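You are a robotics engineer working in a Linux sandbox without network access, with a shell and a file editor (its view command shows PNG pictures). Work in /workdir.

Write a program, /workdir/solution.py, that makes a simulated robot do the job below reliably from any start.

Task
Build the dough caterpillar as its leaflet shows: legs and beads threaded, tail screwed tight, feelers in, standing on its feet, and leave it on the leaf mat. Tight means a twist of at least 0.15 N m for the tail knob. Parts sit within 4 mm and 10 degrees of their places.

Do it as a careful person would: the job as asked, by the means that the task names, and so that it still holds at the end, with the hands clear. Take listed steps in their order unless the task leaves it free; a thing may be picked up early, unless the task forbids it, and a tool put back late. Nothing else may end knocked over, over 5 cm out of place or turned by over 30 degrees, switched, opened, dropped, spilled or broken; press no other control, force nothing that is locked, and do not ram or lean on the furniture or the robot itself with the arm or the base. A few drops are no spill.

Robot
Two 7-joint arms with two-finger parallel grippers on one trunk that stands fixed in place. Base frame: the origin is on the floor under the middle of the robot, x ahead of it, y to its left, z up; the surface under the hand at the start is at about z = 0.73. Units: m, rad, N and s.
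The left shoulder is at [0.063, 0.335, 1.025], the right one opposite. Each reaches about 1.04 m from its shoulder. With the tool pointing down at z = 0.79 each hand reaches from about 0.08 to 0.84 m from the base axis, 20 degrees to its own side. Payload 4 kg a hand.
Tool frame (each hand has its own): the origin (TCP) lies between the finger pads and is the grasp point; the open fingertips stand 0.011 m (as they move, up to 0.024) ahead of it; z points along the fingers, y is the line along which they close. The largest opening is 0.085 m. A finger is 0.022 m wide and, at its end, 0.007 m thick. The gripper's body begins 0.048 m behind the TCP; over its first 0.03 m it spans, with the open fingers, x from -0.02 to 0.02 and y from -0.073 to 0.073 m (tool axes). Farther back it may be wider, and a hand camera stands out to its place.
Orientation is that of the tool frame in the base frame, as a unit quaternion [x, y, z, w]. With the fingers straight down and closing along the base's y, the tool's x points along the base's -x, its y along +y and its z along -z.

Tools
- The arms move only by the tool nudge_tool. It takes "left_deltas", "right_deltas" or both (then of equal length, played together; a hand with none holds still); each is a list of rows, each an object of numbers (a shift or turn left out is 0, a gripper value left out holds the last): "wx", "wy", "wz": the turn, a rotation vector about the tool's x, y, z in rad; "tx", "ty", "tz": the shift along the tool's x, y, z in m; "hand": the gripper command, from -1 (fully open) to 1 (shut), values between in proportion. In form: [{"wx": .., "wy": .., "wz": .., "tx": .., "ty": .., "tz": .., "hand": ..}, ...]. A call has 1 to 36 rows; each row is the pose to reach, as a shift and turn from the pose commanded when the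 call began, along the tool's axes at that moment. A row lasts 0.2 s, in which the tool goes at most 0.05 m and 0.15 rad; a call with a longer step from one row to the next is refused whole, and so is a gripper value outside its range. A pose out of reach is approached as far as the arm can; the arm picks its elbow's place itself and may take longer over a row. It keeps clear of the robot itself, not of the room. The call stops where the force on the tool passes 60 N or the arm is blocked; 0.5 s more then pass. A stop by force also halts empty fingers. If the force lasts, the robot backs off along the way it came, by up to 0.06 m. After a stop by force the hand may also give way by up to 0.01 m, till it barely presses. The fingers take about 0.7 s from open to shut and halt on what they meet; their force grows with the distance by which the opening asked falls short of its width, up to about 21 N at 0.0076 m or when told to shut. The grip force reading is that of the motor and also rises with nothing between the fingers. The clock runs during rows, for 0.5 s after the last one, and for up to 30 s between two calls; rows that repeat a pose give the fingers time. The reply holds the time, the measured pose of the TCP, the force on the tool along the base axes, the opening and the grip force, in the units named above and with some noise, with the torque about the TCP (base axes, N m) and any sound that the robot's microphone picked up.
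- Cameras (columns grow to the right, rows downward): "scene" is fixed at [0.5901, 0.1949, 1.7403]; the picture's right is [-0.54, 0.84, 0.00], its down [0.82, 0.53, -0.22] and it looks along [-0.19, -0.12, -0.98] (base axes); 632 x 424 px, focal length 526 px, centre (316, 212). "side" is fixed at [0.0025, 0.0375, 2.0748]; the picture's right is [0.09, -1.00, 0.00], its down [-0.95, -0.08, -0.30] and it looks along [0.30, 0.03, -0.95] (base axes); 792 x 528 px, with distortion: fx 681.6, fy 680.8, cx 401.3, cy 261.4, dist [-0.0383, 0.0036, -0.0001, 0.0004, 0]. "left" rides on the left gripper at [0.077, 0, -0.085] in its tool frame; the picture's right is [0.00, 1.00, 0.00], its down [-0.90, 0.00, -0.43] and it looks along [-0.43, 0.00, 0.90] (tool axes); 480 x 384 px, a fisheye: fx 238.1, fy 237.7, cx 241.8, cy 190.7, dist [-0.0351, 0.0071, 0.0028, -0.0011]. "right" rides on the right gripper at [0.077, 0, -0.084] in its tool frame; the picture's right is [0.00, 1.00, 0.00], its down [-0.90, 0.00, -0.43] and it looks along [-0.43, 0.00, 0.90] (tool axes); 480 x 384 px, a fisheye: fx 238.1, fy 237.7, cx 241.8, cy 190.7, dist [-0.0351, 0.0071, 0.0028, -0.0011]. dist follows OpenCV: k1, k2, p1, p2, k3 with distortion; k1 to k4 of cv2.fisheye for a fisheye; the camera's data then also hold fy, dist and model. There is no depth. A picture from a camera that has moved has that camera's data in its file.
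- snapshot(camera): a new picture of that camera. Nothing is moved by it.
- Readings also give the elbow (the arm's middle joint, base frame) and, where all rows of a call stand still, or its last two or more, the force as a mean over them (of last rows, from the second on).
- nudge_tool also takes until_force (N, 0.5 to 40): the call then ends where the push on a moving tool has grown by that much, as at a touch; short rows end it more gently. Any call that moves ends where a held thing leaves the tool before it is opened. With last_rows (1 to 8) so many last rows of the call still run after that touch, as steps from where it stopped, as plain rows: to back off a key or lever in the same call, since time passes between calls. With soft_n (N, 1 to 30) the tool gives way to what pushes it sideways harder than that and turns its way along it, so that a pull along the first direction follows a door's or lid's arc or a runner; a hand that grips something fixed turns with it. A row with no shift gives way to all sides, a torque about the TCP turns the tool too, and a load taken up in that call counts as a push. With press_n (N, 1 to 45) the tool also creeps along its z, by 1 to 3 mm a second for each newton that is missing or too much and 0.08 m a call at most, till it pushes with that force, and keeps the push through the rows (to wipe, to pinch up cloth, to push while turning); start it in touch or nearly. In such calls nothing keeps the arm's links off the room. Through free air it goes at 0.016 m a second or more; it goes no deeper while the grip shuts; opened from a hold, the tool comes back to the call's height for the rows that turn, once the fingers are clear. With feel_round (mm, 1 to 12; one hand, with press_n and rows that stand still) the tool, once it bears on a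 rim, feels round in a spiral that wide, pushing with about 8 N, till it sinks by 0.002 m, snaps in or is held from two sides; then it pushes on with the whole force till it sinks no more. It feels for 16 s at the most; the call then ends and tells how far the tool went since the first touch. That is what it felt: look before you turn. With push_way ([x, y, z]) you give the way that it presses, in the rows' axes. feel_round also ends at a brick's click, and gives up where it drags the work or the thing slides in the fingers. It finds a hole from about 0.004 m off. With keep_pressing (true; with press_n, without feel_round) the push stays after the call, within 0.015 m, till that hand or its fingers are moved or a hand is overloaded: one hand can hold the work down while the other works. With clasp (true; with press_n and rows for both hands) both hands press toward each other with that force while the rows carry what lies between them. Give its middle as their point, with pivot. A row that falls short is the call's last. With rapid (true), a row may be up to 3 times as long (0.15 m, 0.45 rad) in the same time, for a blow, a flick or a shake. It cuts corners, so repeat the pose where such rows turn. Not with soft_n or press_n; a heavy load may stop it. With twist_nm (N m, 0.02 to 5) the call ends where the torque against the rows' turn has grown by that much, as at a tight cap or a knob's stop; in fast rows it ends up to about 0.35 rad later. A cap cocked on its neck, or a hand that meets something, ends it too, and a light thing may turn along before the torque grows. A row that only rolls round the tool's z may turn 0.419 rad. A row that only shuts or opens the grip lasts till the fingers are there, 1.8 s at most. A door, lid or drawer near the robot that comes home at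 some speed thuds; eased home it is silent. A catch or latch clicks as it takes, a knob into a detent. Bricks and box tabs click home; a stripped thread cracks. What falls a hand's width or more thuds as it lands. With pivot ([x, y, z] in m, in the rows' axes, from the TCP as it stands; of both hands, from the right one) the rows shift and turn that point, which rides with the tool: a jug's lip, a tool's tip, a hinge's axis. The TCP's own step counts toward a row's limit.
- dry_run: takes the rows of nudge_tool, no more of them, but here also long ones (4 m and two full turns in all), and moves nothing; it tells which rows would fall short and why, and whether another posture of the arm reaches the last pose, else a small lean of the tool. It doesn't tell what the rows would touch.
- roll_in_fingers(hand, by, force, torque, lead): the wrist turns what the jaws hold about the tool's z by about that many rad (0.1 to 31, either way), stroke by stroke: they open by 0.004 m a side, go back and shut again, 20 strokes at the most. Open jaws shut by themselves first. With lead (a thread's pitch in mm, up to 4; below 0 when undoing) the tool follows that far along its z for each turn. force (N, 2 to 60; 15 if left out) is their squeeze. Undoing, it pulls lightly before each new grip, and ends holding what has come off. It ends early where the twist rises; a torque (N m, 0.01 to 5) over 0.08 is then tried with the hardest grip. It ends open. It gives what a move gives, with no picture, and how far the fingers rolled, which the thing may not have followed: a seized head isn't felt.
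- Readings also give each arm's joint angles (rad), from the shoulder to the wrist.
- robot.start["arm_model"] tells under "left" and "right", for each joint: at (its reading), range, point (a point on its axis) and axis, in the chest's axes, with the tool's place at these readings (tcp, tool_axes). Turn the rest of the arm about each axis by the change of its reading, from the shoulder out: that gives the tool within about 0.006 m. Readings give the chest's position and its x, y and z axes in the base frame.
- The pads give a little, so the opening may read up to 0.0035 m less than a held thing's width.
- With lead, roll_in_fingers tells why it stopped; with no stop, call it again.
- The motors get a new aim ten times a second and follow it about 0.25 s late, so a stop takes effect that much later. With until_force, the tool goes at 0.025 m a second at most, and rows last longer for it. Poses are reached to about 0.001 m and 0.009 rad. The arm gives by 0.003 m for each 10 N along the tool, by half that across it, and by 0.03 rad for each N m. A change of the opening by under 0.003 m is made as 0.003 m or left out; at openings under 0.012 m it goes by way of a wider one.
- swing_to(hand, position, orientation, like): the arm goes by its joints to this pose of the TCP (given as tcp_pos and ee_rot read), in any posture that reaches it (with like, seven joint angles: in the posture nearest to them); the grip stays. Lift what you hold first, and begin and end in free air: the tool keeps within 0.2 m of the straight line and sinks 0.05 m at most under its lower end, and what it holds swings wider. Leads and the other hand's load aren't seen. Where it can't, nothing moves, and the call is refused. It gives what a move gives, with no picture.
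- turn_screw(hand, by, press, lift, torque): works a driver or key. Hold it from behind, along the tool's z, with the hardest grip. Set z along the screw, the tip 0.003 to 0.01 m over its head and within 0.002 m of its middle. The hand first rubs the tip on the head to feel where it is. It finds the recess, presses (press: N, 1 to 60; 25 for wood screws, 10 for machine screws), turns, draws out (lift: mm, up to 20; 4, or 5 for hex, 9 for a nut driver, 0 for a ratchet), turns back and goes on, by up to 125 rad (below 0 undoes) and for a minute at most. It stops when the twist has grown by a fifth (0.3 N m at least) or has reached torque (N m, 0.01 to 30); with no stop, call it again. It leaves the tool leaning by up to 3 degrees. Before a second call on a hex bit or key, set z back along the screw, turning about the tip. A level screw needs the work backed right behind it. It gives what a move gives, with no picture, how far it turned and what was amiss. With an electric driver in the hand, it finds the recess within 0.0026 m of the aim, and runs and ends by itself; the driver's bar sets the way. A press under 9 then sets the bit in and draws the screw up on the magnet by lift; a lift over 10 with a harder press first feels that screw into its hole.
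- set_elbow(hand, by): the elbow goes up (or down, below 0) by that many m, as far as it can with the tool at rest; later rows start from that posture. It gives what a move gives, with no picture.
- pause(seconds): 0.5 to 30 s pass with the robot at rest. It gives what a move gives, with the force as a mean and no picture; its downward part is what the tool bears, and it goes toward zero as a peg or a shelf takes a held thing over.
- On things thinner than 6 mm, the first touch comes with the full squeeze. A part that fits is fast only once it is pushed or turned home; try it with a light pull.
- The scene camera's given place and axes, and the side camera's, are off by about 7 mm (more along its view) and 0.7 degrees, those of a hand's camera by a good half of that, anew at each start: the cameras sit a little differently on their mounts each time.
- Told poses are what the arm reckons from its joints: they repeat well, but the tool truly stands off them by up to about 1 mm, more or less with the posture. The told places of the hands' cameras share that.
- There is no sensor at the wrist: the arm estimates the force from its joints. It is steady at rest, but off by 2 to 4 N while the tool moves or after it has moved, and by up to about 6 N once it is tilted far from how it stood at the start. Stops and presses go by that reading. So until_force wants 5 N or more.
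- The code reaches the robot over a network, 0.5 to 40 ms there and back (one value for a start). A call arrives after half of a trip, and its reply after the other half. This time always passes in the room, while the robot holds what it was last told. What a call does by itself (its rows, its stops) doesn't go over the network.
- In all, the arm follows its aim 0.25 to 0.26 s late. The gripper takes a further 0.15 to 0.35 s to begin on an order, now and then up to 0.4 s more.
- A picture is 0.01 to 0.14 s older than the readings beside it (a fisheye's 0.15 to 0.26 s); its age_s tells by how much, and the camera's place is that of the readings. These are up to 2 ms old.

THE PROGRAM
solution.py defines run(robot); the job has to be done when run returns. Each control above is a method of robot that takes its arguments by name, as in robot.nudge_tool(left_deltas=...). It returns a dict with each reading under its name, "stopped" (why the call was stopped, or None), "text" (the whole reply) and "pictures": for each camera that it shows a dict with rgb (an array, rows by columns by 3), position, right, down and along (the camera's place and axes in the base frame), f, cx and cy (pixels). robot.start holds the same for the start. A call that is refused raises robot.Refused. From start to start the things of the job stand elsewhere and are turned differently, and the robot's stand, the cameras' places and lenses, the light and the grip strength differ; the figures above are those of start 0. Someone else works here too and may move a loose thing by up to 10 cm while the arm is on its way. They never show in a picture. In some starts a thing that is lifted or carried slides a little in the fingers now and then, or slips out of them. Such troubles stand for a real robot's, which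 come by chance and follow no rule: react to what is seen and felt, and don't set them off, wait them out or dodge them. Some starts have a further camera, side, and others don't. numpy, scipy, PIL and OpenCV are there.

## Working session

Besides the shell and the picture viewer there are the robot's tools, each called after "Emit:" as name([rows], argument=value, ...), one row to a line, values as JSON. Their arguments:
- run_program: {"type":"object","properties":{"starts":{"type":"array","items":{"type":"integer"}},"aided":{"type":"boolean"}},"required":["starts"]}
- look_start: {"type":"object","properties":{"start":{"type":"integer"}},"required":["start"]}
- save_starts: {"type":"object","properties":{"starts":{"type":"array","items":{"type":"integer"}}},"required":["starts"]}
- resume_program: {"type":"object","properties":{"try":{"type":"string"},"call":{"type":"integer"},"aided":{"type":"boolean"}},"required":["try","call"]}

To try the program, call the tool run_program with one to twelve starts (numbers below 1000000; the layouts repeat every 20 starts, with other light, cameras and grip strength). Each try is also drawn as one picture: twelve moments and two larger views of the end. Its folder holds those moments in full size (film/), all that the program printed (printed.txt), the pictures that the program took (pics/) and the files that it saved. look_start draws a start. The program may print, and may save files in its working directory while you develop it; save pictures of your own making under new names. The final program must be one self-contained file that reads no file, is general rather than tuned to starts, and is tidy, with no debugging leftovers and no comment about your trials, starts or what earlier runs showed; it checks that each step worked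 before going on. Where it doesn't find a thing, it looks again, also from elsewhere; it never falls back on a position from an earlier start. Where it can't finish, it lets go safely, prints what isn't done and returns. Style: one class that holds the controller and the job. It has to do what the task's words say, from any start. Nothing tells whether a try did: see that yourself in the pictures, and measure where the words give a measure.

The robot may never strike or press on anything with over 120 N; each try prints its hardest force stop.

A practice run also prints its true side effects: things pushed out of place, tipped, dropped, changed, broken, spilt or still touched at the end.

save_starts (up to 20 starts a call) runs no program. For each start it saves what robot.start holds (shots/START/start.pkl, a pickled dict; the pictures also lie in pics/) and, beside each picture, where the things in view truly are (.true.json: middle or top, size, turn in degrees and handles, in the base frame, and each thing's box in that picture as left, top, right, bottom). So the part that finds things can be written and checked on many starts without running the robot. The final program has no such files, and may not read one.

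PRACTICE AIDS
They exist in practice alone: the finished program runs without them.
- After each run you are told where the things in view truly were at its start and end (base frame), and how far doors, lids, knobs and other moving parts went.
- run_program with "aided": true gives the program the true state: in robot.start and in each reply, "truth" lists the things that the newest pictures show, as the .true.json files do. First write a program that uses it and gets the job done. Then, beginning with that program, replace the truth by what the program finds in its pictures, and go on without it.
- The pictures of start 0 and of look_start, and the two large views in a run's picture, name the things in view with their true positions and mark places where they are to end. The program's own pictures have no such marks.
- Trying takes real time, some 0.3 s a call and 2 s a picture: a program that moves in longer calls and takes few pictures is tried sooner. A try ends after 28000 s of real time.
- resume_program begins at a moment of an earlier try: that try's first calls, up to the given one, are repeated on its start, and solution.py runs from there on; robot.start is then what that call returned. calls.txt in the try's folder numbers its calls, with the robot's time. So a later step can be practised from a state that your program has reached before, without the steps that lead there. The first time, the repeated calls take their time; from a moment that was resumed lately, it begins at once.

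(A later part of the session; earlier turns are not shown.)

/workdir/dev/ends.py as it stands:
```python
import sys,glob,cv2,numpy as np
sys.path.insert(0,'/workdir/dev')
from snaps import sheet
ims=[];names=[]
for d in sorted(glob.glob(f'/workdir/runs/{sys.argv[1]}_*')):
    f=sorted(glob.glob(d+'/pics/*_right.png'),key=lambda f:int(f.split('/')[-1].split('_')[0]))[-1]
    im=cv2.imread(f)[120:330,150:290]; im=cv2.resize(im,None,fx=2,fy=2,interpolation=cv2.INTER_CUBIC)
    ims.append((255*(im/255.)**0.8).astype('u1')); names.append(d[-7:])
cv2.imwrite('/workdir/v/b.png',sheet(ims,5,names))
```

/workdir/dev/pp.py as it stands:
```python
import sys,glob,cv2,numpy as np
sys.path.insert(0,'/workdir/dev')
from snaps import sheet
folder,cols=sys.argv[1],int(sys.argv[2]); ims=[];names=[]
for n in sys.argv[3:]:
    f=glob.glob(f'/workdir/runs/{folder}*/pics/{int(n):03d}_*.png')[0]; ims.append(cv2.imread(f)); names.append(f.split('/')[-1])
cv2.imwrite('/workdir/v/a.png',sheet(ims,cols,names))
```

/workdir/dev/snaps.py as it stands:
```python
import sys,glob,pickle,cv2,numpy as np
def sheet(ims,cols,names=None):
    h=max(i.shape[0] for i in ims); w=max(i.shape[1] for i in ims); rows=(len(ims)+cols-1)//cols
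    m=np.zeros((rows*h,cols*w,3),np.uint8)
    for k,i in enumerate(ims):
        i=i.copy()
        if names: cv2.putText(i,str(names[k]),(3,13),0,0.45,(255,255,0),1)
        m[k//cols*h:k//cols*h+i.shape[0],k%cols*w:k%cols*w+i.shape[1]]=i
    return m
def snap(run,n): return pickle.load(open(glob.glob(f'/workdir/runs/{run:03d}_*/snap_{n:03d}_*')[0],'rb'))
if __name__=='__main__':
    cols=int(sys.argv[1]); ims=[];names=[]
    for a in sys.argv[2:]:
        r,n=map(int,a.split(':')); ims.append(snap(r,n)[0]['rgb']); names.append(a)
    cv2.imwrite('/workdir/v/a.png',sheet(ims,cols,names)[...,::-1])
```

Emit:
run_program(starts=[84,85,86,87,88,89,90,91,92,93])

```text
start 84: the program ran to its end; ended at 1396 s after 777 calls; force stops 0; side effects: none; picture: runs/066_start84/film.png
truly, at the start (base frame, m): leaf mat top [0.535, 0.04, 0.732], turned -90.0 degrees; caterpillar head middle [0.561, 0.043, 0.864], turned 21.0 degrees; leg piece middle [0.339, 0.095, 0.735], turned -24.0 degrees; dough bead middle [0.372, -0.007, 0.748], turned 96.0 degrees; dough bead middle [0.489, 0.296, 0.748], turned 128.0 degrees; leg piece middle [0.392, -0.221, 0.735], turned 44.0 degrees; dough bead middle [0.306, -0.021, 0.748], turned 83.0 degrees; dough bead middle [0.333, 0.174, 0.748], turned 92.0 degrees; leg piece middle [0.375, 0.337, 0.735], turned 165.0 degrees; dough bead middle [0.47, -0.227, 0.748], turned 90.0 degrees; feeler middle [0.624, 0.34, 0.765], turned 88.0 degrees; feeler middle [0.622, 0.292, 0.765], turned 88.0 degrees; tail knob middle [0.569, -0.213, 0.747], turned -55.0 degrees; door lever middle [0.088, 0.522, 1.021], turned to -0.0 degrees (shut 0.0, open 40.0); feeler block middle [0.623, 0.316, 0.741], turned -92.0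 degrees; dough caterpillar leaflet middle [0.757, -0.057, 0.863], turned -94.0 degrees
truly, at the end (base frame, m): leaf mat top [0.535, 0.04, 0.732], turned -90.0 degrees; caterpillar head middle [0.534, 0.049, 0.766], turned 179.0 degrees; leg piece middle [0.535, 0.135, 0.756], turned -20.0 degrees; dough bead middle [0.534, 0.112, 0.765], turned -1.0 degrees; dough bead middle [0.532, -0.052, 0.764], turned 179.0 degrees; leg piece middle [0.534, 0.053, 0.756], turned -95.0 degrees; dough bead middle [0.533, 0.03, 0.764], turned -1.0 degrees; dough bead middle [0.532, -0.006, 0.764], turned -1.0 degrees; leg piece middle [0.532, -0.029, 0.756], turned -110.0 degrees; dough bead middle [0.534, 0.076, 0.765], turned 179.0 degrees; feeler middle [0.552, 0.162, 0.802], turned 60.0 degrees; feeler middle [0.529, 0.163, 0.804], turned 89.0 degrees; tail knob middle [0.531, -0.086, 0.766], turned -1.0 degrees; feeler block middle [0.624, 0.316, 0.741], turned -92.0 degrees; dough caterpillar leaflet middle [0.757, -0.057, 0.863], turned -94.0 degrees; heart middle [0.467, -0.383, 0.739], turned -80.0 degrees
truly, parts that move: door lever turns from 0 (shut) to 40 (open) degrees: -0 at the start, -0 to -0 on the way, -0 at the end
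Setback: stopped in row 4 (left hand): the arm was blocked (upper arm on something outside); the commanded pose is now the measured one.
Setback: stopped in row 6 (right hand): the held thing left the tool; the commanded pose is now the measured one.
Setback: the right hand doesn't get hold of its part.
The caterpillar is built and stands on the mat.

start 85: the program ran to its end; ended at 1750 s after 924 calls; force stops 0; side effects: none; picture: runs/066_start85/film.png
truly, at the start (base frame, m): leaf mat top [0.535, 0.04, 0.732], turned -90.0 degrees; caterpillar head middle [0.525, 0.09, 0.864], turned -6.0 degrees; leg piece middle [0.367, 0.065, 0.735], turned 1.0 degrees; dough bead middle [0.351, -0.018, 0.748], turned 110.0 degrees; dough bead middle [0.457, 0.341, 0.748], turned 78.0 degrees; leg piece middle [0.376, -0.237, 0.735], turned 27.0 degrees; dough bead middle [0.346, -0.099, 0.748], turned 89.0 degrees; dough bead middle [0.388, 0.196, 0.748], turned 96.0 degrees; leg piece middle [0.369, 0.286, 0.735], turned 154.0 degrees; dough bead middle [0.458, -0.247, 0.748], turned 81.0 degrees; feeler middle [0.599, 0.34, 0.765], turned 90.0 degrees; feeler middle [0.599, 0.292, 0.765], turned 90.0 degrees; tail knob middle [0.595, -0.234, 0.747], turned -56.0 degrees; feeler block middle [0.599, 0.316, 0.741], turned -90.0 degrees; door lever middle [0.088, 0.522, 1.021], turned to -0.0 degrees (shut 0.0, open 40.0); dough caterpillar leaflet middle [0.768, -0.026, 0.863], turned -90.0 degrees
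truly, at the end (base frame, m): caterpillar head middle [0.536, 0.049, 0.766], turned 175.0 degrees; leg piece middle [0.537, 0.136, 0.756], turned 91.0 degrees; dough bead middle [0.537, 0.113, 0.765], turned -1.0 degrees; dough bead middle [0.536, 0.077, 0.765], turned 179.0 degrees; leg piece middle [0.534, -0.028, 0.756], turned 89.0 degrees; dough bead middle [0.535, 0.031, 0.764], turned 179.0 degrees; dough bead middle [0.535, -0.005, 0.764], turned -1.0 degrees; leg piece middle [0.536, 0.054, 0.756], turned 88.0 degrees; dough bead middle [0.534, -0.051, 0.764], turned 179.0 degrees; feeler middle [0.552, 0.162, 0.803], turned 89.0 degrees; feeler middle [0.528, 0.163, 0.804], turned 88.0 degrees; tail knob middle [0.533, -0.086, 0.765], turned -1.0 degrees; feeler block middle [0.598, 0.316, 0.741], turned -90.0 degrees; heart middle [0.467, -0.383, 0.739], turned -80.0 degrees; dough caterpillar leaflet middle [0.768, -0.026, 0.863], turned -90.0 degrees; door lever middle [0.088, 0.522, 1.021], turned to -0.0 degrees (shut 0.0, open 40.0)
truly, parts that move: door lever turns from 0 (shut) to 40 (open) degrees: -0 at the start, -0 to -0 on the way, -0 at the end
Setback: the right hand doesn't get hold of its part.
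Setback: the left hand doesn't get hold of its part.
Setback: the right hand met something on its way to a grasp.
Setback: the left hand met something on its way to a grasp.
Setback: the right hand met something on its way to a grasp.
Setback: the right hand met something on its way to a grasp.
Setback: the right hand met something on its way to a grasp.
Setback: the right hand met something on its way to a grasp.
Setback: the right hand doesn't get hold of its part.
Setback: the right hand met something on its way to a grasp.
The caterpillar is built and stands on the mat.

start 86: the program ran to its end; ended at 1492 s after 837 calls; force stops 0; side effects: none; picture: runs/066_start86/film.png
truly, at the start (base frame, m): leaf mat top [0.535, 0.04, 0.732], turned -90.0 degrees; caterpillar head middle [0.518, -0.013, 0.864], turned -14.0 degrees; leg piece middle [0.326, 0.087, 0.735], turned -14.0 degrees; dough bead middle [0.334, -0.011, 0.748], turned 102.0 degrees; dough bead middle [0.453, 0.339, 0.748], turned 71.0 degrees; leg piece middle [0.357, -0.237, 0.735], turned 53.0 degrees; dough bead middle [0.311, -0.083, 0.748], turned 80.0 degrees; dough bead middle [0.333, 0.171, 0.748], turned 84.0 degrees; leg piece middle [0.346, 0.301, 0.735], turned -171.0 degrees; dough bead middle [0.485, -0.216, 0.748], turned 77.0 degrees; feeler middle [0.566, 0.348, 0.765], turned 78.0 degrees; feeler middle [0.556, 0.301, 0.765], turned 78.0 degrees; tail knob middle [0.557, -0.234, 0.747], turned -82.0 degrees; door lever middle [0.088, 0.522, 1.021], turned to -0.0 degrees (shut 0.0, open 40.0); feeler block middle [0.561, 0.324, 0.741], turned -102.0 degrees; dough caterpillar leaflet middle [0.766, 0.027, 0.863], turned -90.0 degrees
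truly, at the end (base frame, m): leaf mat top [0.535, 0.04, 0.732], turned -90.0 degrees; caterpillar head middle [0.533, 0.049, 0.766], turned -178.0 degrees; leg piece middle [0.531, 0.135, 0.756], turned -80.0 degrees; dough bead middle [0.534, -0.006, 0.764], turned -179.0 degrees; dough bead middle [0.535, -0.052, 0.764], turned 1.0 degrees; leg piece middle [0.535, -0.029, 0.756], turned -94.0 degrees; dough bead middle [0.533, 0.03, 0.764], turned 1.0 degrees; dough bead middle [0.532, 0.112, 0.764], turned 1.0 degrees; leg piece middle [0.533, 0.053, 0.756], turned -90.0 degrees; dough bead middle [0.533, 0.076, 0.764], turned -179.0 degrees; feeler middle [0.545, 0.164, 0.803], turned 31.0 degrees; feeler middle [0.522, 0.163, 0.804], turned 91.0 degrees; tail knob middle [0.536, -0.086, 0.766], turned -179.0 degrees; feeler block middle [0.561, 0.324, 0.741], turned -102.0 degrees; heart middle [0.467, -0.383, 0.739], turned -80.0 degrees; door lever middle [0.088, 0.522, 1.021], turned to -0.0 degrees (shut 0.0, open 40.0)
truly, parts that move: door lever turns from 0 (shut) to 40 (open) degrees: -0 at the start, -0 to -0 on the way, -0 at the end; gift box left inner wall turns from 90 (shut) to 0 (open) degrees: 0 at the start, 0 to 0 on the way, 0 at the end
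Setback: the right hand has lost its part.
Setback: the left hand doesn't get hold of its part.
Setback: the right hand doesn't get hold of its part.
Setback: the right hand doesn't get hold of its part.
Setback: the right hand doesn't get hold of its part.
The caterpillar is built and stands on the mat.

start 87: the program ran to its end; ended at 1243 s after 698 calls; force stops 0; side effects: grub head broken; picture: runs/066_start87/film.png
truly, at the start (base frame, m): leaf mat top [0.535, 0.04, 0.732], turned -90.0 degrees; caterpillar head middle [0.524, 0.039, 0.864], turned 35.0 degrees; leg piece middle [0.345, 0.095, 0.735], turned -29.0 degrees; dough bead middle [0.35, -0.016, 0.748], turned 113.0 degrees; dough bead middle [0.443, 0.315, 0.748], turned 81.0 degrees; leg piece middle [0.49, -0.287, 0.735], turned 25.0 degrees; dough bead middle [0.316, -0.095, 0.748], turned 92.0 degrees; dough bead middle [0.351, 0.207, 0.748], turned 99.0 degrees; leg piece middle [0.366, 0.306, 0.735], turned 146.0 degrees; dough bead middle [0.487, -0.198, 0.748], turned 91.0 degrees; feeler middle [0.529, 0.36, 0.765], turned 126.0 degrees; feeler middle [0.557, 0.321, 0.765], turned 126.0 degrees; tail knob middle [0.589, -0.235, 0.747], turned -81.0 degrees; feeler block middle [0.543, 0.34, 0.741], turned -54.0 degrees
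truly, at the end (base frame, m): leaf mat top [0.535, 0.04, 0.732], turned -90.0 degrees; caterpillar head middle [0.535, 0.051, 0.766], turned 179.0 degrees; leg piece middle [0.536, 0.136, 0.756], turned 87.0 degrees; dough bead middle [0.536, 0.113, 0.764], turned 0.0 degrees; dough bead middle [0.534, -0.05, 0.764], turned -1.0 degrees; leg piece middle [0.534, -0.027, 0.756], turned 94.0 degrees; dough bead middle [0.535, 0.032, 0.764], turned 179.0 degrees; dough bead middle [0.534, -0.004, 0.764], turned 0.0 degrees; leg piece middle [0.536, 0.054, 0.756], turned 87.0 degrees; dough bead middle [0.535, 0.077, 0.764], turned -1.0 degrees; feeler middle [0.551, 0.164, 0.802], turned 60.0 degrees; feeler middle [0.528, 0.165, 0.804], turned 119.0 degrees; tail knob middle [0.534, -0.085, 0.765], turned 179.0 degrees; feeler block middle [0.543, 0.34, 0.741], turned -54.0 degrees; heart middle [0.467, -0.383, 0.739], turned -80.0 degrees; door lever middle [0.089, 0.522, 1.021], turned to -0.0 degrees (shut 0.0, open 40.0)
truly, parts that move: door lever turns from 0 (shut) to 40 (open) degrees: -0 at the start, -0 to -0 on the way, -0 at the end
Setback: the fingers missed the head.
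Setback: the right hand met something on its way to a grasp.
The caterpillar is built and stands on the mat.

start 88: the program ran to its end; ended at 1822 s after 967 calls; force stops 0; side effects: none; picture: runs/066_start88/film.png
truly, at the start (base frame, m): leaf mat top [0.535, 0.04, 0.732], turned -90.0 degrees; caterpillar head middle [0.531, 0.04, 0.864], turned -3.0 degrees; leg piece middle [0.355, 0.08, 0.735], turned 3.0 degrees; dough bead middle [0.361, -0.015, 0.748], turned 123.0 degrees; dough bead middle [0.432, 0.281, 0.748], turned 87.0 degrees; leg piece middle [0.433, -0.276, 0.735], turned 13.0 degrees; dough bead middle [0.335, -0.104, 0.748], turned 110.0 degrees; dough bead middle [0.368, 0.198, 0.748], turned 116.0 degrees; leg piece middle [0.402, 0.37, 0.735], turned 139.0 degrees; dough bead middle [0.516, -0.269, 0.748], turned 89.0 degrees; feeler middle [0.558, 0.349, 0.765], turned 88.0 degrees; feeler middle [0.557, 0.301, 0.765], turned 88.0 degrees; tail knob middle [0.641, -0.242, 0.747], turned -87.0 degrees; feeler block middle [0.558, 0.325, 0.741], turned -92.0 degrees; door lever middle [0.088, 0.522, 1.021], turned to -0.0 degrees (shut 0.0, open 40.0); dough caterpillar leaflet middle [0.757, 0.093, 0.863], turned -88.0 degrees
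truly, at the end (base frame, m): leaf mat top [0.535, 0.04, 0.732], turned -90.0 degrees; caterpillar head middle [0.534, 0.049, 0.765], turned 177.0 degrees; leg piece middle [0.533, 0.135, 0.756], turned 91.0 degrees; dough bead middle [0.534, 0.112, 0.764], turned 0.0 degrees; dough bead middle [0.534, 0.076, 0.764], turned 0.0 degrees; leg piece middle [0.533, -0.029, 0.756], turned 86.0 degrees; dough bead middle [0.534, 0.03, 0.765], turned 180.0 degrees; dough bead middle [0.534, -0.006, 0.764], turned 0.0 degrees; leg piece middle [0.534, 0.053, 0.756], turned 91.0 degrees; dough bead middle [0.534, -0.052, 0.764], turned 0.0 degrees; feeler middle [0.546, 0.162, 0.803], turned 0.0 degrees; feeler middle [0.523, 0.163, 0.803], turned 90.0 degrees; tail knob middle [0.534, -0.087, 0.765], turned -180.0 degrees; feeler block middle [0.557, 0.325, 0.741], turned -92.0 degrees; heart middle [0.467, -0.383, 0.739], turned -80.0 degrees; door lever middle [0.088, 0.522, 1.021], turned to -0.0 degrees (shut 0.0, open 40.0)
truly, parts that move: door lever turns from 0 (shut) to 40 (open) degrees: -0 at the start, -0 to -0 on the way, -0 at the end
Setback: the right hand met something on its way to a grasp.
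Setback: the right hand met something on its way to a grasp.
Setback: the right hand doesn't get hold of its part.
Setback: the right hand doesn't get hold of its part.
Setback: the right hand met something on its way to a grasp.
Setback: the right hand doesn't get hold of its part.
Setback: the right hand met something on its way to a grasp.
Setback: the right hand met something on its way to a grasp.
Setback: the right hand met something on its way to a grasp.
Setback: the right hand met something on its way to a grasp.
Setback: the right hand met something on its way to a grasp.
The caterpillar is built and stands on the mat.

start 89: the program ran to its end; ended at 1771 s after 982 calls; force stops 0; side effects: none; picture: runs/066_start89/film.png
truly, at the start (base frame, m): leaf mat top [0.535, 0.04, 0.732], turned -90.0 degrees; caterpillar head middle [0.55, 0.033, 0.864], turned -23.0 degrees; leg piece middle [0.367, 0.09, 0.735], turned -20.0 degrees; dough bead middle [0.354, 0.009, 0.748], turned 74.0 degrees; dough bead middle [0.486, 0.283, 0.748], turned 91.0 degrees; leg piece middle [0.378, -0.227, 0.735], turned 4.0 degrees; dough bead middle [0.382, -0.091, 0.748], turned 82.0 degrees; dough bead middle [0.35, 0.176, 0.748], turned 93.0 degrees; leg piece middle [0.333, 0.286, 0.735], turned 166.0 degrees; dough bead middle [0.498, -0.267, 0.748], turned 116.0 degrees; feeler middle [0.575, 0.332, 0.765], turned 65.0 degrees; feeler middle [0.554, 0.289, 0.765], turned 65.0 degrees; tail knob middle [0.639, -0.238, 0.747], turned -69.0 degrees; feeler block middle [0.565, 0.31, 0.741], turned -115.0 degrees; door lever middle [0.089, 0.522, 1.021], turned to -0.0 degrees (shut 0.0, open 40.0); dough caterpillar leaflet middle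 [0.762, 0.067, 0.863], turned -90.0 degrees
truly, at the end (base frame, m): leaf mat top [0.535, 0.04, 0.732], turned -90.0 degrees; caterpillar head middle [0.538, 0.049, 0.766], turned 178.0 degrees; leg piece middle [0.538, 0.053, 0.756], turned 81.0 degrees; dough bead middle [0.536, -0.006, 0.765], turned -2.0 degrees; dough bead middle [0.535, -0.052, 0.764], turned -2.0 degrees; leg piece middle [0.541, 0.135, 0.756], turned 163.0 degrees; dough bead middle [0.537, 0.03, 0.765], turned 178.0 degrees; dough bead middle [0.541, 0.112, 0.765], turned -2.0 degrees; leg piece middle [0.536, -0.029, 0.756], turned 17.0 degrees; dough bead middle [0.539, 0.076, 0.766], turned 178.0 degrees; feeler middle [0.562, 0.161, 0.8], turned 30.0 degrees; feeler middle [0.538, 0.163, 0.804], turned 59.0 degrees; tail knob middle [0.534, -0.087, 0.766], turned 178.0 degrees; feeler block middle [0.564, 0.311, 0.741], turned -115.0 degrees; heart middle [0.467, -0.383, 0.739], turned -80.0 degrees; door lever middle [0.089, 0.522, 1.021], turned to -0.0 degrees (shut 0.0, open 40.0)
truly, parts that move: door lever turns from 0 (shut) to 40 (open) degrees: -0 at the start, -0 to -0 on the way, -0 at the end
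Setback: the right hand met something on its way to a grasp.
Setback: the right hand doesn't get hold of its part.
Setback: the left hand met something on its way to a grasp.
Setback: the left hand met something on its way to a grasp.
Setback: the right hand doesn't get hold of its part.
Setback: the right hand met something on its way to a grasp.
Setback: the right hand met something on its way to a grasp.
Setback: the right hand doesn't get hold of its part.
Setback: the right hand doesn't get hold of its part.
Setback: the left hand doesn't get hold of its part.
Setback: the left hand met something on its way to a grasp.
Setback: the left hand met something on its way to a grasp.
The caterpillar is built and stands on the mat.

start 90: the program ran to its end; ended at 1013 s after 531 calls; force stops 0; side effects: none; picture: runs/066_start90/film.png
truly, at the start (base frame, m): leaf mat top [0.535, 0.04, 0.732], turned -90.0 degrees; caterpillar head middle [0.552, 0.071, 0.864], turned -5.0 degrees; leg piece middle [0.331, 0.081, 0.735], turned -32.0 degrees; dough bead middle [0.366, -0.007, 0.748], turned 102.0 degrees; dough bead middle [0.443, 0.335, 0.748], turned 92.0 degrees; leg piece middle [0.359, -0.243, 0.735], turned -10.0 degrees; dough bead middle [0.324, -0.095, 0.748], turned 115.0 degrees; dough bead middle [0.368, 0.172, 0.748], turned 117.0 degrees; leg piece middle [0.35, 0.307, 0.735], turned -175.0 degrees; dough bead middle [0.511, -0.273, 0.748], turned 103.0 degrees; feeler middle [0.536, 0.383, 0.765], turned 78.0 degrees; feeler middle [0.526, 0.336, 0.765], turned 78.0 degrees; tail knob middle [0.573, -0.211, 0.747], turned -93.0 degrees; feeler block middle [0.531, 0.36, 0.741], turned -102.0 degrees; dough caterpillar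 leaflet middle [0.767, 0.07, 0.863], turned -89.0 degrees
truly, at the end (base frame, m): leaf mat top [0.535, 0.04, 0.732], turned -90.0 degrees; caterpillar head middle [0.492, 0.101, 0.864], turned 3.0 degrees; leg piece middle [0.501, 0.102, 0.779], turned 3.0 degrees; dough bead middle [0.491, 0.102, 0.802], turned 109.0 degrees; dough bead middle [0.442, 0.337, 0.748], turned 98.0 degrees; leg piece middle [0.359, -0.243, 0.735], turned -10.0 degrees; dough bead middle [0.324, -0.095, 0.748], turned 115.0 degrees; dough bead middle [0.374, 0.172, 0.748], turned 120.0 degrees; leg piece middle [0.35, 0.307, 0.735], turned -175.0 degrees; dough bead middle [0.485, -0.098, 0.75], turned 105.0 degrees; feeler middle [0.536, 0.383, 0.765], turned 78.0 degrees; feeler middle [0.526, 0.336, 0.765], turned 78.0 degrees; tail knob middle [0.573, -0.211, 0.747], turned -93.0 degrees; feeler block middle [0.531, 0.36, 0.741], turned -102.0 degrees; heart middle [0.467, -0.383, 0.739], turned -80.0 degrees; door lever middle [0.088, 0.522, 1.021], turned to -0.0 degrees (shut 0.0, open 40.0)
truly, parts that move: door lever turns from 0 (shut) to 40 (open) degrees: -0 at the start, -0 to -0 on the way, -0 at the end
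Setback: the right hand met something on its way to a grasp.
Setback: the right hand met something on its way to a grasp.
Setback: the right hand doesn't get hold of its part.
Setback: the left hand met something on its way to a grasp.
Setback: the right hand met something on its way to a grasp.
Setback: the right hand met something on its way to a grasp.
Setback: the right hand doesn't get hold of its part.
Setback: the left hand met something on its way to a grasp.
Setback: the left hand met something on its way to a grasp.
Setback: the right hand met something on its way to a grasp.
Setback: the right hand doesn't get hold of its part.
Setback: the left hand met something on its way to a grasp.
Setback: the left hand met something on its way to a grasp.
Setback: the right hand met something on its way to a grasp.
Not done: setting up the head, threading the legs and beads, putting on the tail knob, screwing the tail tight, standing it on its feet, putting in the feelers

start 91: the program ran to its end; ended at 1351 s after 738 calls; force stops 0; side effects: none; picture: runs/066_start91/film.png
truly, at the start (base frame, m): leaf mat top [0.535, 0.04, 0.732], turned -90.0 degrees; caterpillar head middle [0.489, 0.009, 0.864], turned -15.0 degrees; leg piece middle [0.346, 0.099, 0.735], turned -34.0 degrees; dough bead middle [0.365, -0.009, 0.748], turned 80.0 degrees; dough bead middle [0.466, 0.312, 0.748], turned 71.0 degrees; leg piece middle [0.371, -0.189, 0.735], turned 37.0 degrees; dough bead middle [0.372, -0.089, 0.748], turned 100.0 degrees; dough bead middle [0.334, 0.204, 0.748], turned 69.0 degrees; leg piece middle [0.336, 0.33, 0.735], turned 172.0 degrees; dough bead middle [0.483, -0.26, 0.748], turned 59.0 degrees; feeler middle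 [0.572, 0.332, 0.765], turned 119.0 degrees; feeler middle [0.595, 0.29, 0.765], turned 119.0 degrees; tail knob middle [0.579, -0.233, 0.747], turned -91.0 degrees; door lever middle [0.089, 0.522, 1.021], turned to -0.0 degrees (shut 0.0, open 40.0); feeler block middle [0.584, 0.311, 0.741], turned -61.0 degrees
truly, at the end (base frame, m): leaf mat top [0.535, 0.04, 0.732], turned -90.0 degrees; caterpillar head middle [0.532, 0.051, 0.765], turned 6.0 degrees; leg piece middle [0.53, 0.137, 0.756], turned 102.0 degrees; dough bead middle [0.531, 0.114, 0.764], turned 1.0 degrees; dough bead middle [0.534, -0.05, 0.764], turned 1.0 degrees; leg piece middle [0.532, 0.055, 0.756], turned 82.0 degrees; dough bead middle [0.532, 0.032, 0.764], turned 1.0 degrees; dough bead middle [0.533, -0.004, 0.764], turned -179.0 degrees; leg piece middle [0.533, -0.027, 0.756], turned 0.0 degrees; dough bead middle [0.531, 0.078, 0.764], turned -179.0 degrees; feeler middle [0.541, 0.164, 0.803], turned 92.0 degrees; feeler middle [0.517, 0.163, 0.803], turned 121.0 degrees; tail knob middle [0.534, -0.084, 0.765], turned -179.0 degrees; feeler block middle [0.584, 0.31, 0.741], turned -61.0 degrees; heart middle [0.467, -0.383, 0.739], turned -80.0 degrees; dough caterpillar leaflet middle [0.767, -0.067, 0.863], turned -88.0 degrees
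truly, parts that move: door lever turns from 0 (shut) to 40 (open) degrees: -0 at the start, -0 to -0 on the way, -0 at the end
Setback: the left hand doesn't get hold of its part.
Setback: the left hand met something on its way to a grasp.
Setback: the left hand met something on its way to a grasp.
The caterpillar is built and stands on the mat.

start 92: the program ran to its end; ended at 1557 s after 853 calls; force stops 0; side effects: none; picture: runs/066_start92/film.png
truly, at the start (base frame, m): leaf mat top [0.535, 0.04, 0.732], turned -90.0 degrees; caterpillar head middle [0.576, 0.072, 0.864], turned 33.0 degrees; leg piece middle [0.379, 0.092, 0.735], turned -20.0 degrees; dough bead middle [0.363, 0.007, 0.748], turned 71.0 degrees; dough bead middle [0.456, 0.344, 0.748], turned 81.0 degrees; leg piece middle [0.348, -0.237, 0.735], turned 21.0 degrees; dough bead middle [0.38, -0.083, 0.748], turned 99.0 degrees; dough bead middle [0.345, 0.176, 0.748], turned 105.0 degrees; leg piece middle [0.356, 0.271, 0.735], turned 173.0 degrees; dough bead middle [0.467, -0.246, 0.748], turned 72.0 degrees; feeler middle [0.563, 0.334, 0.765], turned 96.0 degrees; feeler middle [0.569, 0.286, 0.765], turned 96.0 degrees; tail knob middle [0.529, -0.239, 0.747], turned -82.0 degrees; feeler block middle [0.566, 0.31, 0.741], turned -84.0 degrees; door lever middle [0.089, 0.522, 1.021], turned to -0.0 degrees (shut 0.0, open 40.0); dough caterpillar leaflet middle [0.761, 0.029, 0.863], turned -88.0 degrees
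truly, at the end (base frame, m): leaf mat top [0.535, 0.04, 0.732], turned -90.0 degrees; caterpillar head middle [0.537, 0.052, 0.765], turned -179.0 degrees; leg piece middle [0.538, 0.137, 0.756], turned -82.0 degrees; dough bead middle [0.536, -0.004, 0.764], turned 0.0 degrees; dough bead middle [0.536, -0.049, 0.764], turned 0.0 degrees; leg piece middle [0.536, -0.027, 0.756], turned -92.0 degrees; dough bead middle [0.536, 0.032, 0.764], turned 0.0 degrees; dough bead middle [0.538, 0.114, 0.765], turned 0.0 degrees; leg piece middle [0.537, 0.055, 0.756], turned -93.0 degrees; dough bead middle [0.537, 0.078, 0.764], turned 0.0 degrees; feeler middle [0.551, 0.165, 0.803], turned 30.0 degrees; feeler middle [0.528, 0.166, 0.803], turned 89.0 degrees; tail knob middle [0.536, -0.084, 0.766], turned 179.0 degrees; feeler block middle [0.566, 0.31, 0.741], turned -84.0 degrees; heart middle [0.467, -0.383, 0.739], turned -80.0 degrees; door lever middle [0.089, 0.522, 1.021], turned to -0.0 degrees (shut 0.0, open 40.0)
truly, parts that move: door lever turns from 0 (shut) to 40 (open) degrees: -0 at the start, -0 to -0 on the way, -0 at the end; gift box left inner wall turns from 90 (shut) to 0 (open) degrees: 0 at the start, 0 to 0 on the way, 0 at the end
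Setback: the right hand doesn't get hold of its part.
Setback: the left hand doesn't get hold of its part.
Setback: the left hand met something on its way to a grasp.
Setback: the right hand met something on its way to a grasp.
Setback: the right hand doesn't get hold of its part.
Setback: the right hand doesn't get hold of its part.
The caterpillar is built and stands on the mat.

start 93: the program ran to its end; ended at 1740 s after 960 calls; force stops 0; side effects: none; picture: runs/066_start93/film.png
truly, at the start (base frame, m): leaf mat top [0.535, 0.04, 0.732], turned -90.0 degrees; caterpillar head middle [0.551, -0.007, 0.864], turned 20.0 degrees; leg piece middle [0.338, 0.082, 0.735], turned 0.0 degrees; dough bead middle [0.389, 0.005, 0.748], turned 92.0 degrees; dough bead middle [0.51, 0.335, 0.748], turned 85.0 degrees; leg piece middle [0.397, -0.198, 0.735], turned 4.0 degrees; dough bead middle [0.382, -0.064, 0.748], turned 66.0 degrees; dough bead middle [0.379, 0.206, 0.748], turned 67.0 degrees; leg piece middle [0.416, 0.332, 0.735], turned -172.0 degrees; dough bead middle [0.498, -0.215, 0.748], turned 89.0 degrees; feeler middle [0.618, 0.331, 0.765], turned 78.0 degrees; feeler middle [0.608, 0.284, 0.765], turned 78.0 degrees; tail knob middle [0.595, -0.205, 0.747], turned -59.0 degrees; door lever middle [0.088, 0.522, 1.021], turned to -0.0 degrees (shut 0.0, open 40.0); feeler block middle [0.613, 0.307, 0.741], turned -102.0 degrees; dough caterpillar leaflet middle [0.754, 0.022, 0.863], turned -88.0 degrees
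truly, at the end (base frame, m): leaf mat top [0.535, 0.04, 0.732], turned -90.0 degrees; caterpillar head middle [0.538, 0.049, 0.766], turned 178.0 degrees; leg piece middle [0.539, 0.134, 0.756], turned 91.0 degrees; dough bead middle [0.537, -0.006, 0.765], turned -1.0 degrees; dough bead middle [0.536, -0.052, 0.764], turned -1.0 degrees; leg piece middle [0.538, 0.052, 0.756], turned 88.0 degrees; dough bead middle [0.537, 0.029, 0.764], turned -1.0 degrees; dough bead middle [0.539, 0.111, 0.765], turned 179.0 degrees; leg piece middle [0.536, -0.029, 0.756], turned 88.0 degrees; dough bead middle [0.538, 0.075, 0.765], turned -1.0 degrees; feeler middle [0.555, 0.162, 0.803], turned 59.0 degrees; feeler middle [0.531, 0.162, 0.804], turned 89.0 degrees; tail knob middle [0.536, -0.087, 0.765], turned 179.0 degrees; feeler block middle [0.613, 0.307, 0.741], turned -102.0 degrees; heart middle [0.467, -0.383, 0.739], turned -80.0 degrees; door lever middle [0.088, 0.522, 1.021], turned to -0.0 degrees (shut 0.0, open 40.0)
truly, parts that move: door lever turns from 0 (shut) to 40 (open) degrees: -0 at the start, -0 to -0 on the way, -0 at the end
Setback: the right hand doesn't get hold of its part.
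Setback: the left hand met something on its way to a grasp.
Setback: the left hand met something on its way to a grasp.
Setback: the right hand met something on its way to a grasp.
Setback: the right hand met something on its way to a grasp.
Setback: stopped in row 11 (right hand): the held thing left the tool; the commanded pose is now the measured one.
Setback: the right hand doesn't get hold of its part.
Setback: the right hand met something on its way to a grasp.
Setback: the right hand doesn't get hold of its part.
Setback: the left hand doesn't get hold of its part.
Setback: the left hand doesn't get hold of its part.
The caterpillar is built and stands on the mat.
```

```bash
cd /workdir; grep -h "grip .*close_on 0.04[15]" runs/0[56]*/log.txt | awk '{print $6,$8,$9}' | sort | awk '{printf "%s | ",$0}' | cut -c1-2500; echo; sed -n 15,60p runs/066_start87/calls.txt | tr '\n' ';'; ls runs/066_start87/pics/*.png | xargs -n1 basename | sort -n | head -16 | tr '\n' ' '; python3 dev/pp.py 066_start87 3 $(ls runs/066_start87/pics/*.png | xargs -n1 basename | sort -n | grep -v '^000' | sed -n '5,13p' | cut -d_ -f1 | sed 's/^0*//'); python3 dev/ends.py 066
```

```text
0.045 0.0481 26.6 | 0.045 0.0484 23.6 | 0.045 0.049 20.2 | 0.045 0.0491 19.2 | 0.045 0.0491 21.4 | 0.045 0.0492 15.8 | 0.045 0.0492 18.3 | 0.045 0.0496 18.7 | 0.045 0.0496 24.4 | 0.045 0.0502 17.8 | 0.045 0.0503 17.9 | 0.045 0.0504 15.8 | 0.045 0.0504 16.3 | 0.045 0.0504 16.4 | 0.045 0.0504 16.5 | 0.045 0.0504 16.5 | 0.045 0.0504 17.1 | 0.045 0.0504 18.3 | 0.045 0.0504 18.8 | 0.045 0.0504 19.7 | 0.045 0.0504 20.2 | 0.045 0.0504 20.9 | 0.045 0.0504 21.6 | 0.045 0.0505 16.6 | 0.045 0.0505 18.6 | 0.045 0.0507 20.8 | 0.045 0.0508 12.0 | 0.045 0.0508 12.3 | 0.045 0.0509 19.1 | 0.045 0.0511 18.8 | 0.045 0.0511 19.0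 | 0.045 0.0511 19.3 | 0.045 0.0511 20.0 | 0.045 0.0512 15.9 | 0.045 0.0512 16.2 | 0.045 0.0512 19.2 | 0.045 0.0512 19.7 | 0.045 0.0513 16.2 | 0.045 0.0513 19.0 | 0.045 0.0513 20.1 | 0.045 0.0514 12.2 | 0.045 0.0515 14.1 | 0.045 0.0516 11.9 | 

15 20.6 s snapshot;16 21.7 s pause;17 21.7 s snapshot;18 27.3 s nudge_tool;19 31.9 s nudge_tool;20 32.9 s pause;21 33.0 s snapshot;22 33.8 s nudge_tool;23 36.8 s nudge_tool;24 42.5 s nudge_tool;25 45.7 s nudge_tool;26 46.4 s nudge_tool;27 49.1 s swing_to;28 53.4 s nudge_tool;29 54.4 s pause;30 54.5 s snapshot;31 56.0 s nudge_tool;32 58.9 s nudge_tool;33 61.0 s nudge_tool;34 61.9 s nudge_tool;35 65.4 s nudge_tool;36 69.1 s nudge_tool;37 71.0 s nudge_tool;38 72.0 s pause;39 72.1 s snapshot;40 73.1 s pause;41 73.1 s snapshot;42 78.9 s nudge_tool;43 83.5 s nudge_tool;44 84.5 s pause;45 84.5 s snapshot;46 85.3 s nudge_tool;47 88.3 s nudge_tool;48 94.0 s nudge_tool;49 97.2 s nudge_tool;50 97.9 s nudge_tool;51 101.0 s swing_to;52 105.0 s nudge_tool;53 106.0 s pause;54 106.0 s snapshot;55 107.4 s nudge_tool;56 110.4 s nudge_tool;57 112.4 s nudge_tool;58 113.1 s nudge_tool;59 115.5 s nudge_tool;60 116.4 s nudge_tool;000_left.png 000_right.png 000_scene.png 000_side.png 013_left.png 016_right.png 018_left.png 020_right.png 026_left.png 038_right.png 049_left.png 051_right.png 057_left.png 068_right.png 084_left.png 086_right.png 
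```

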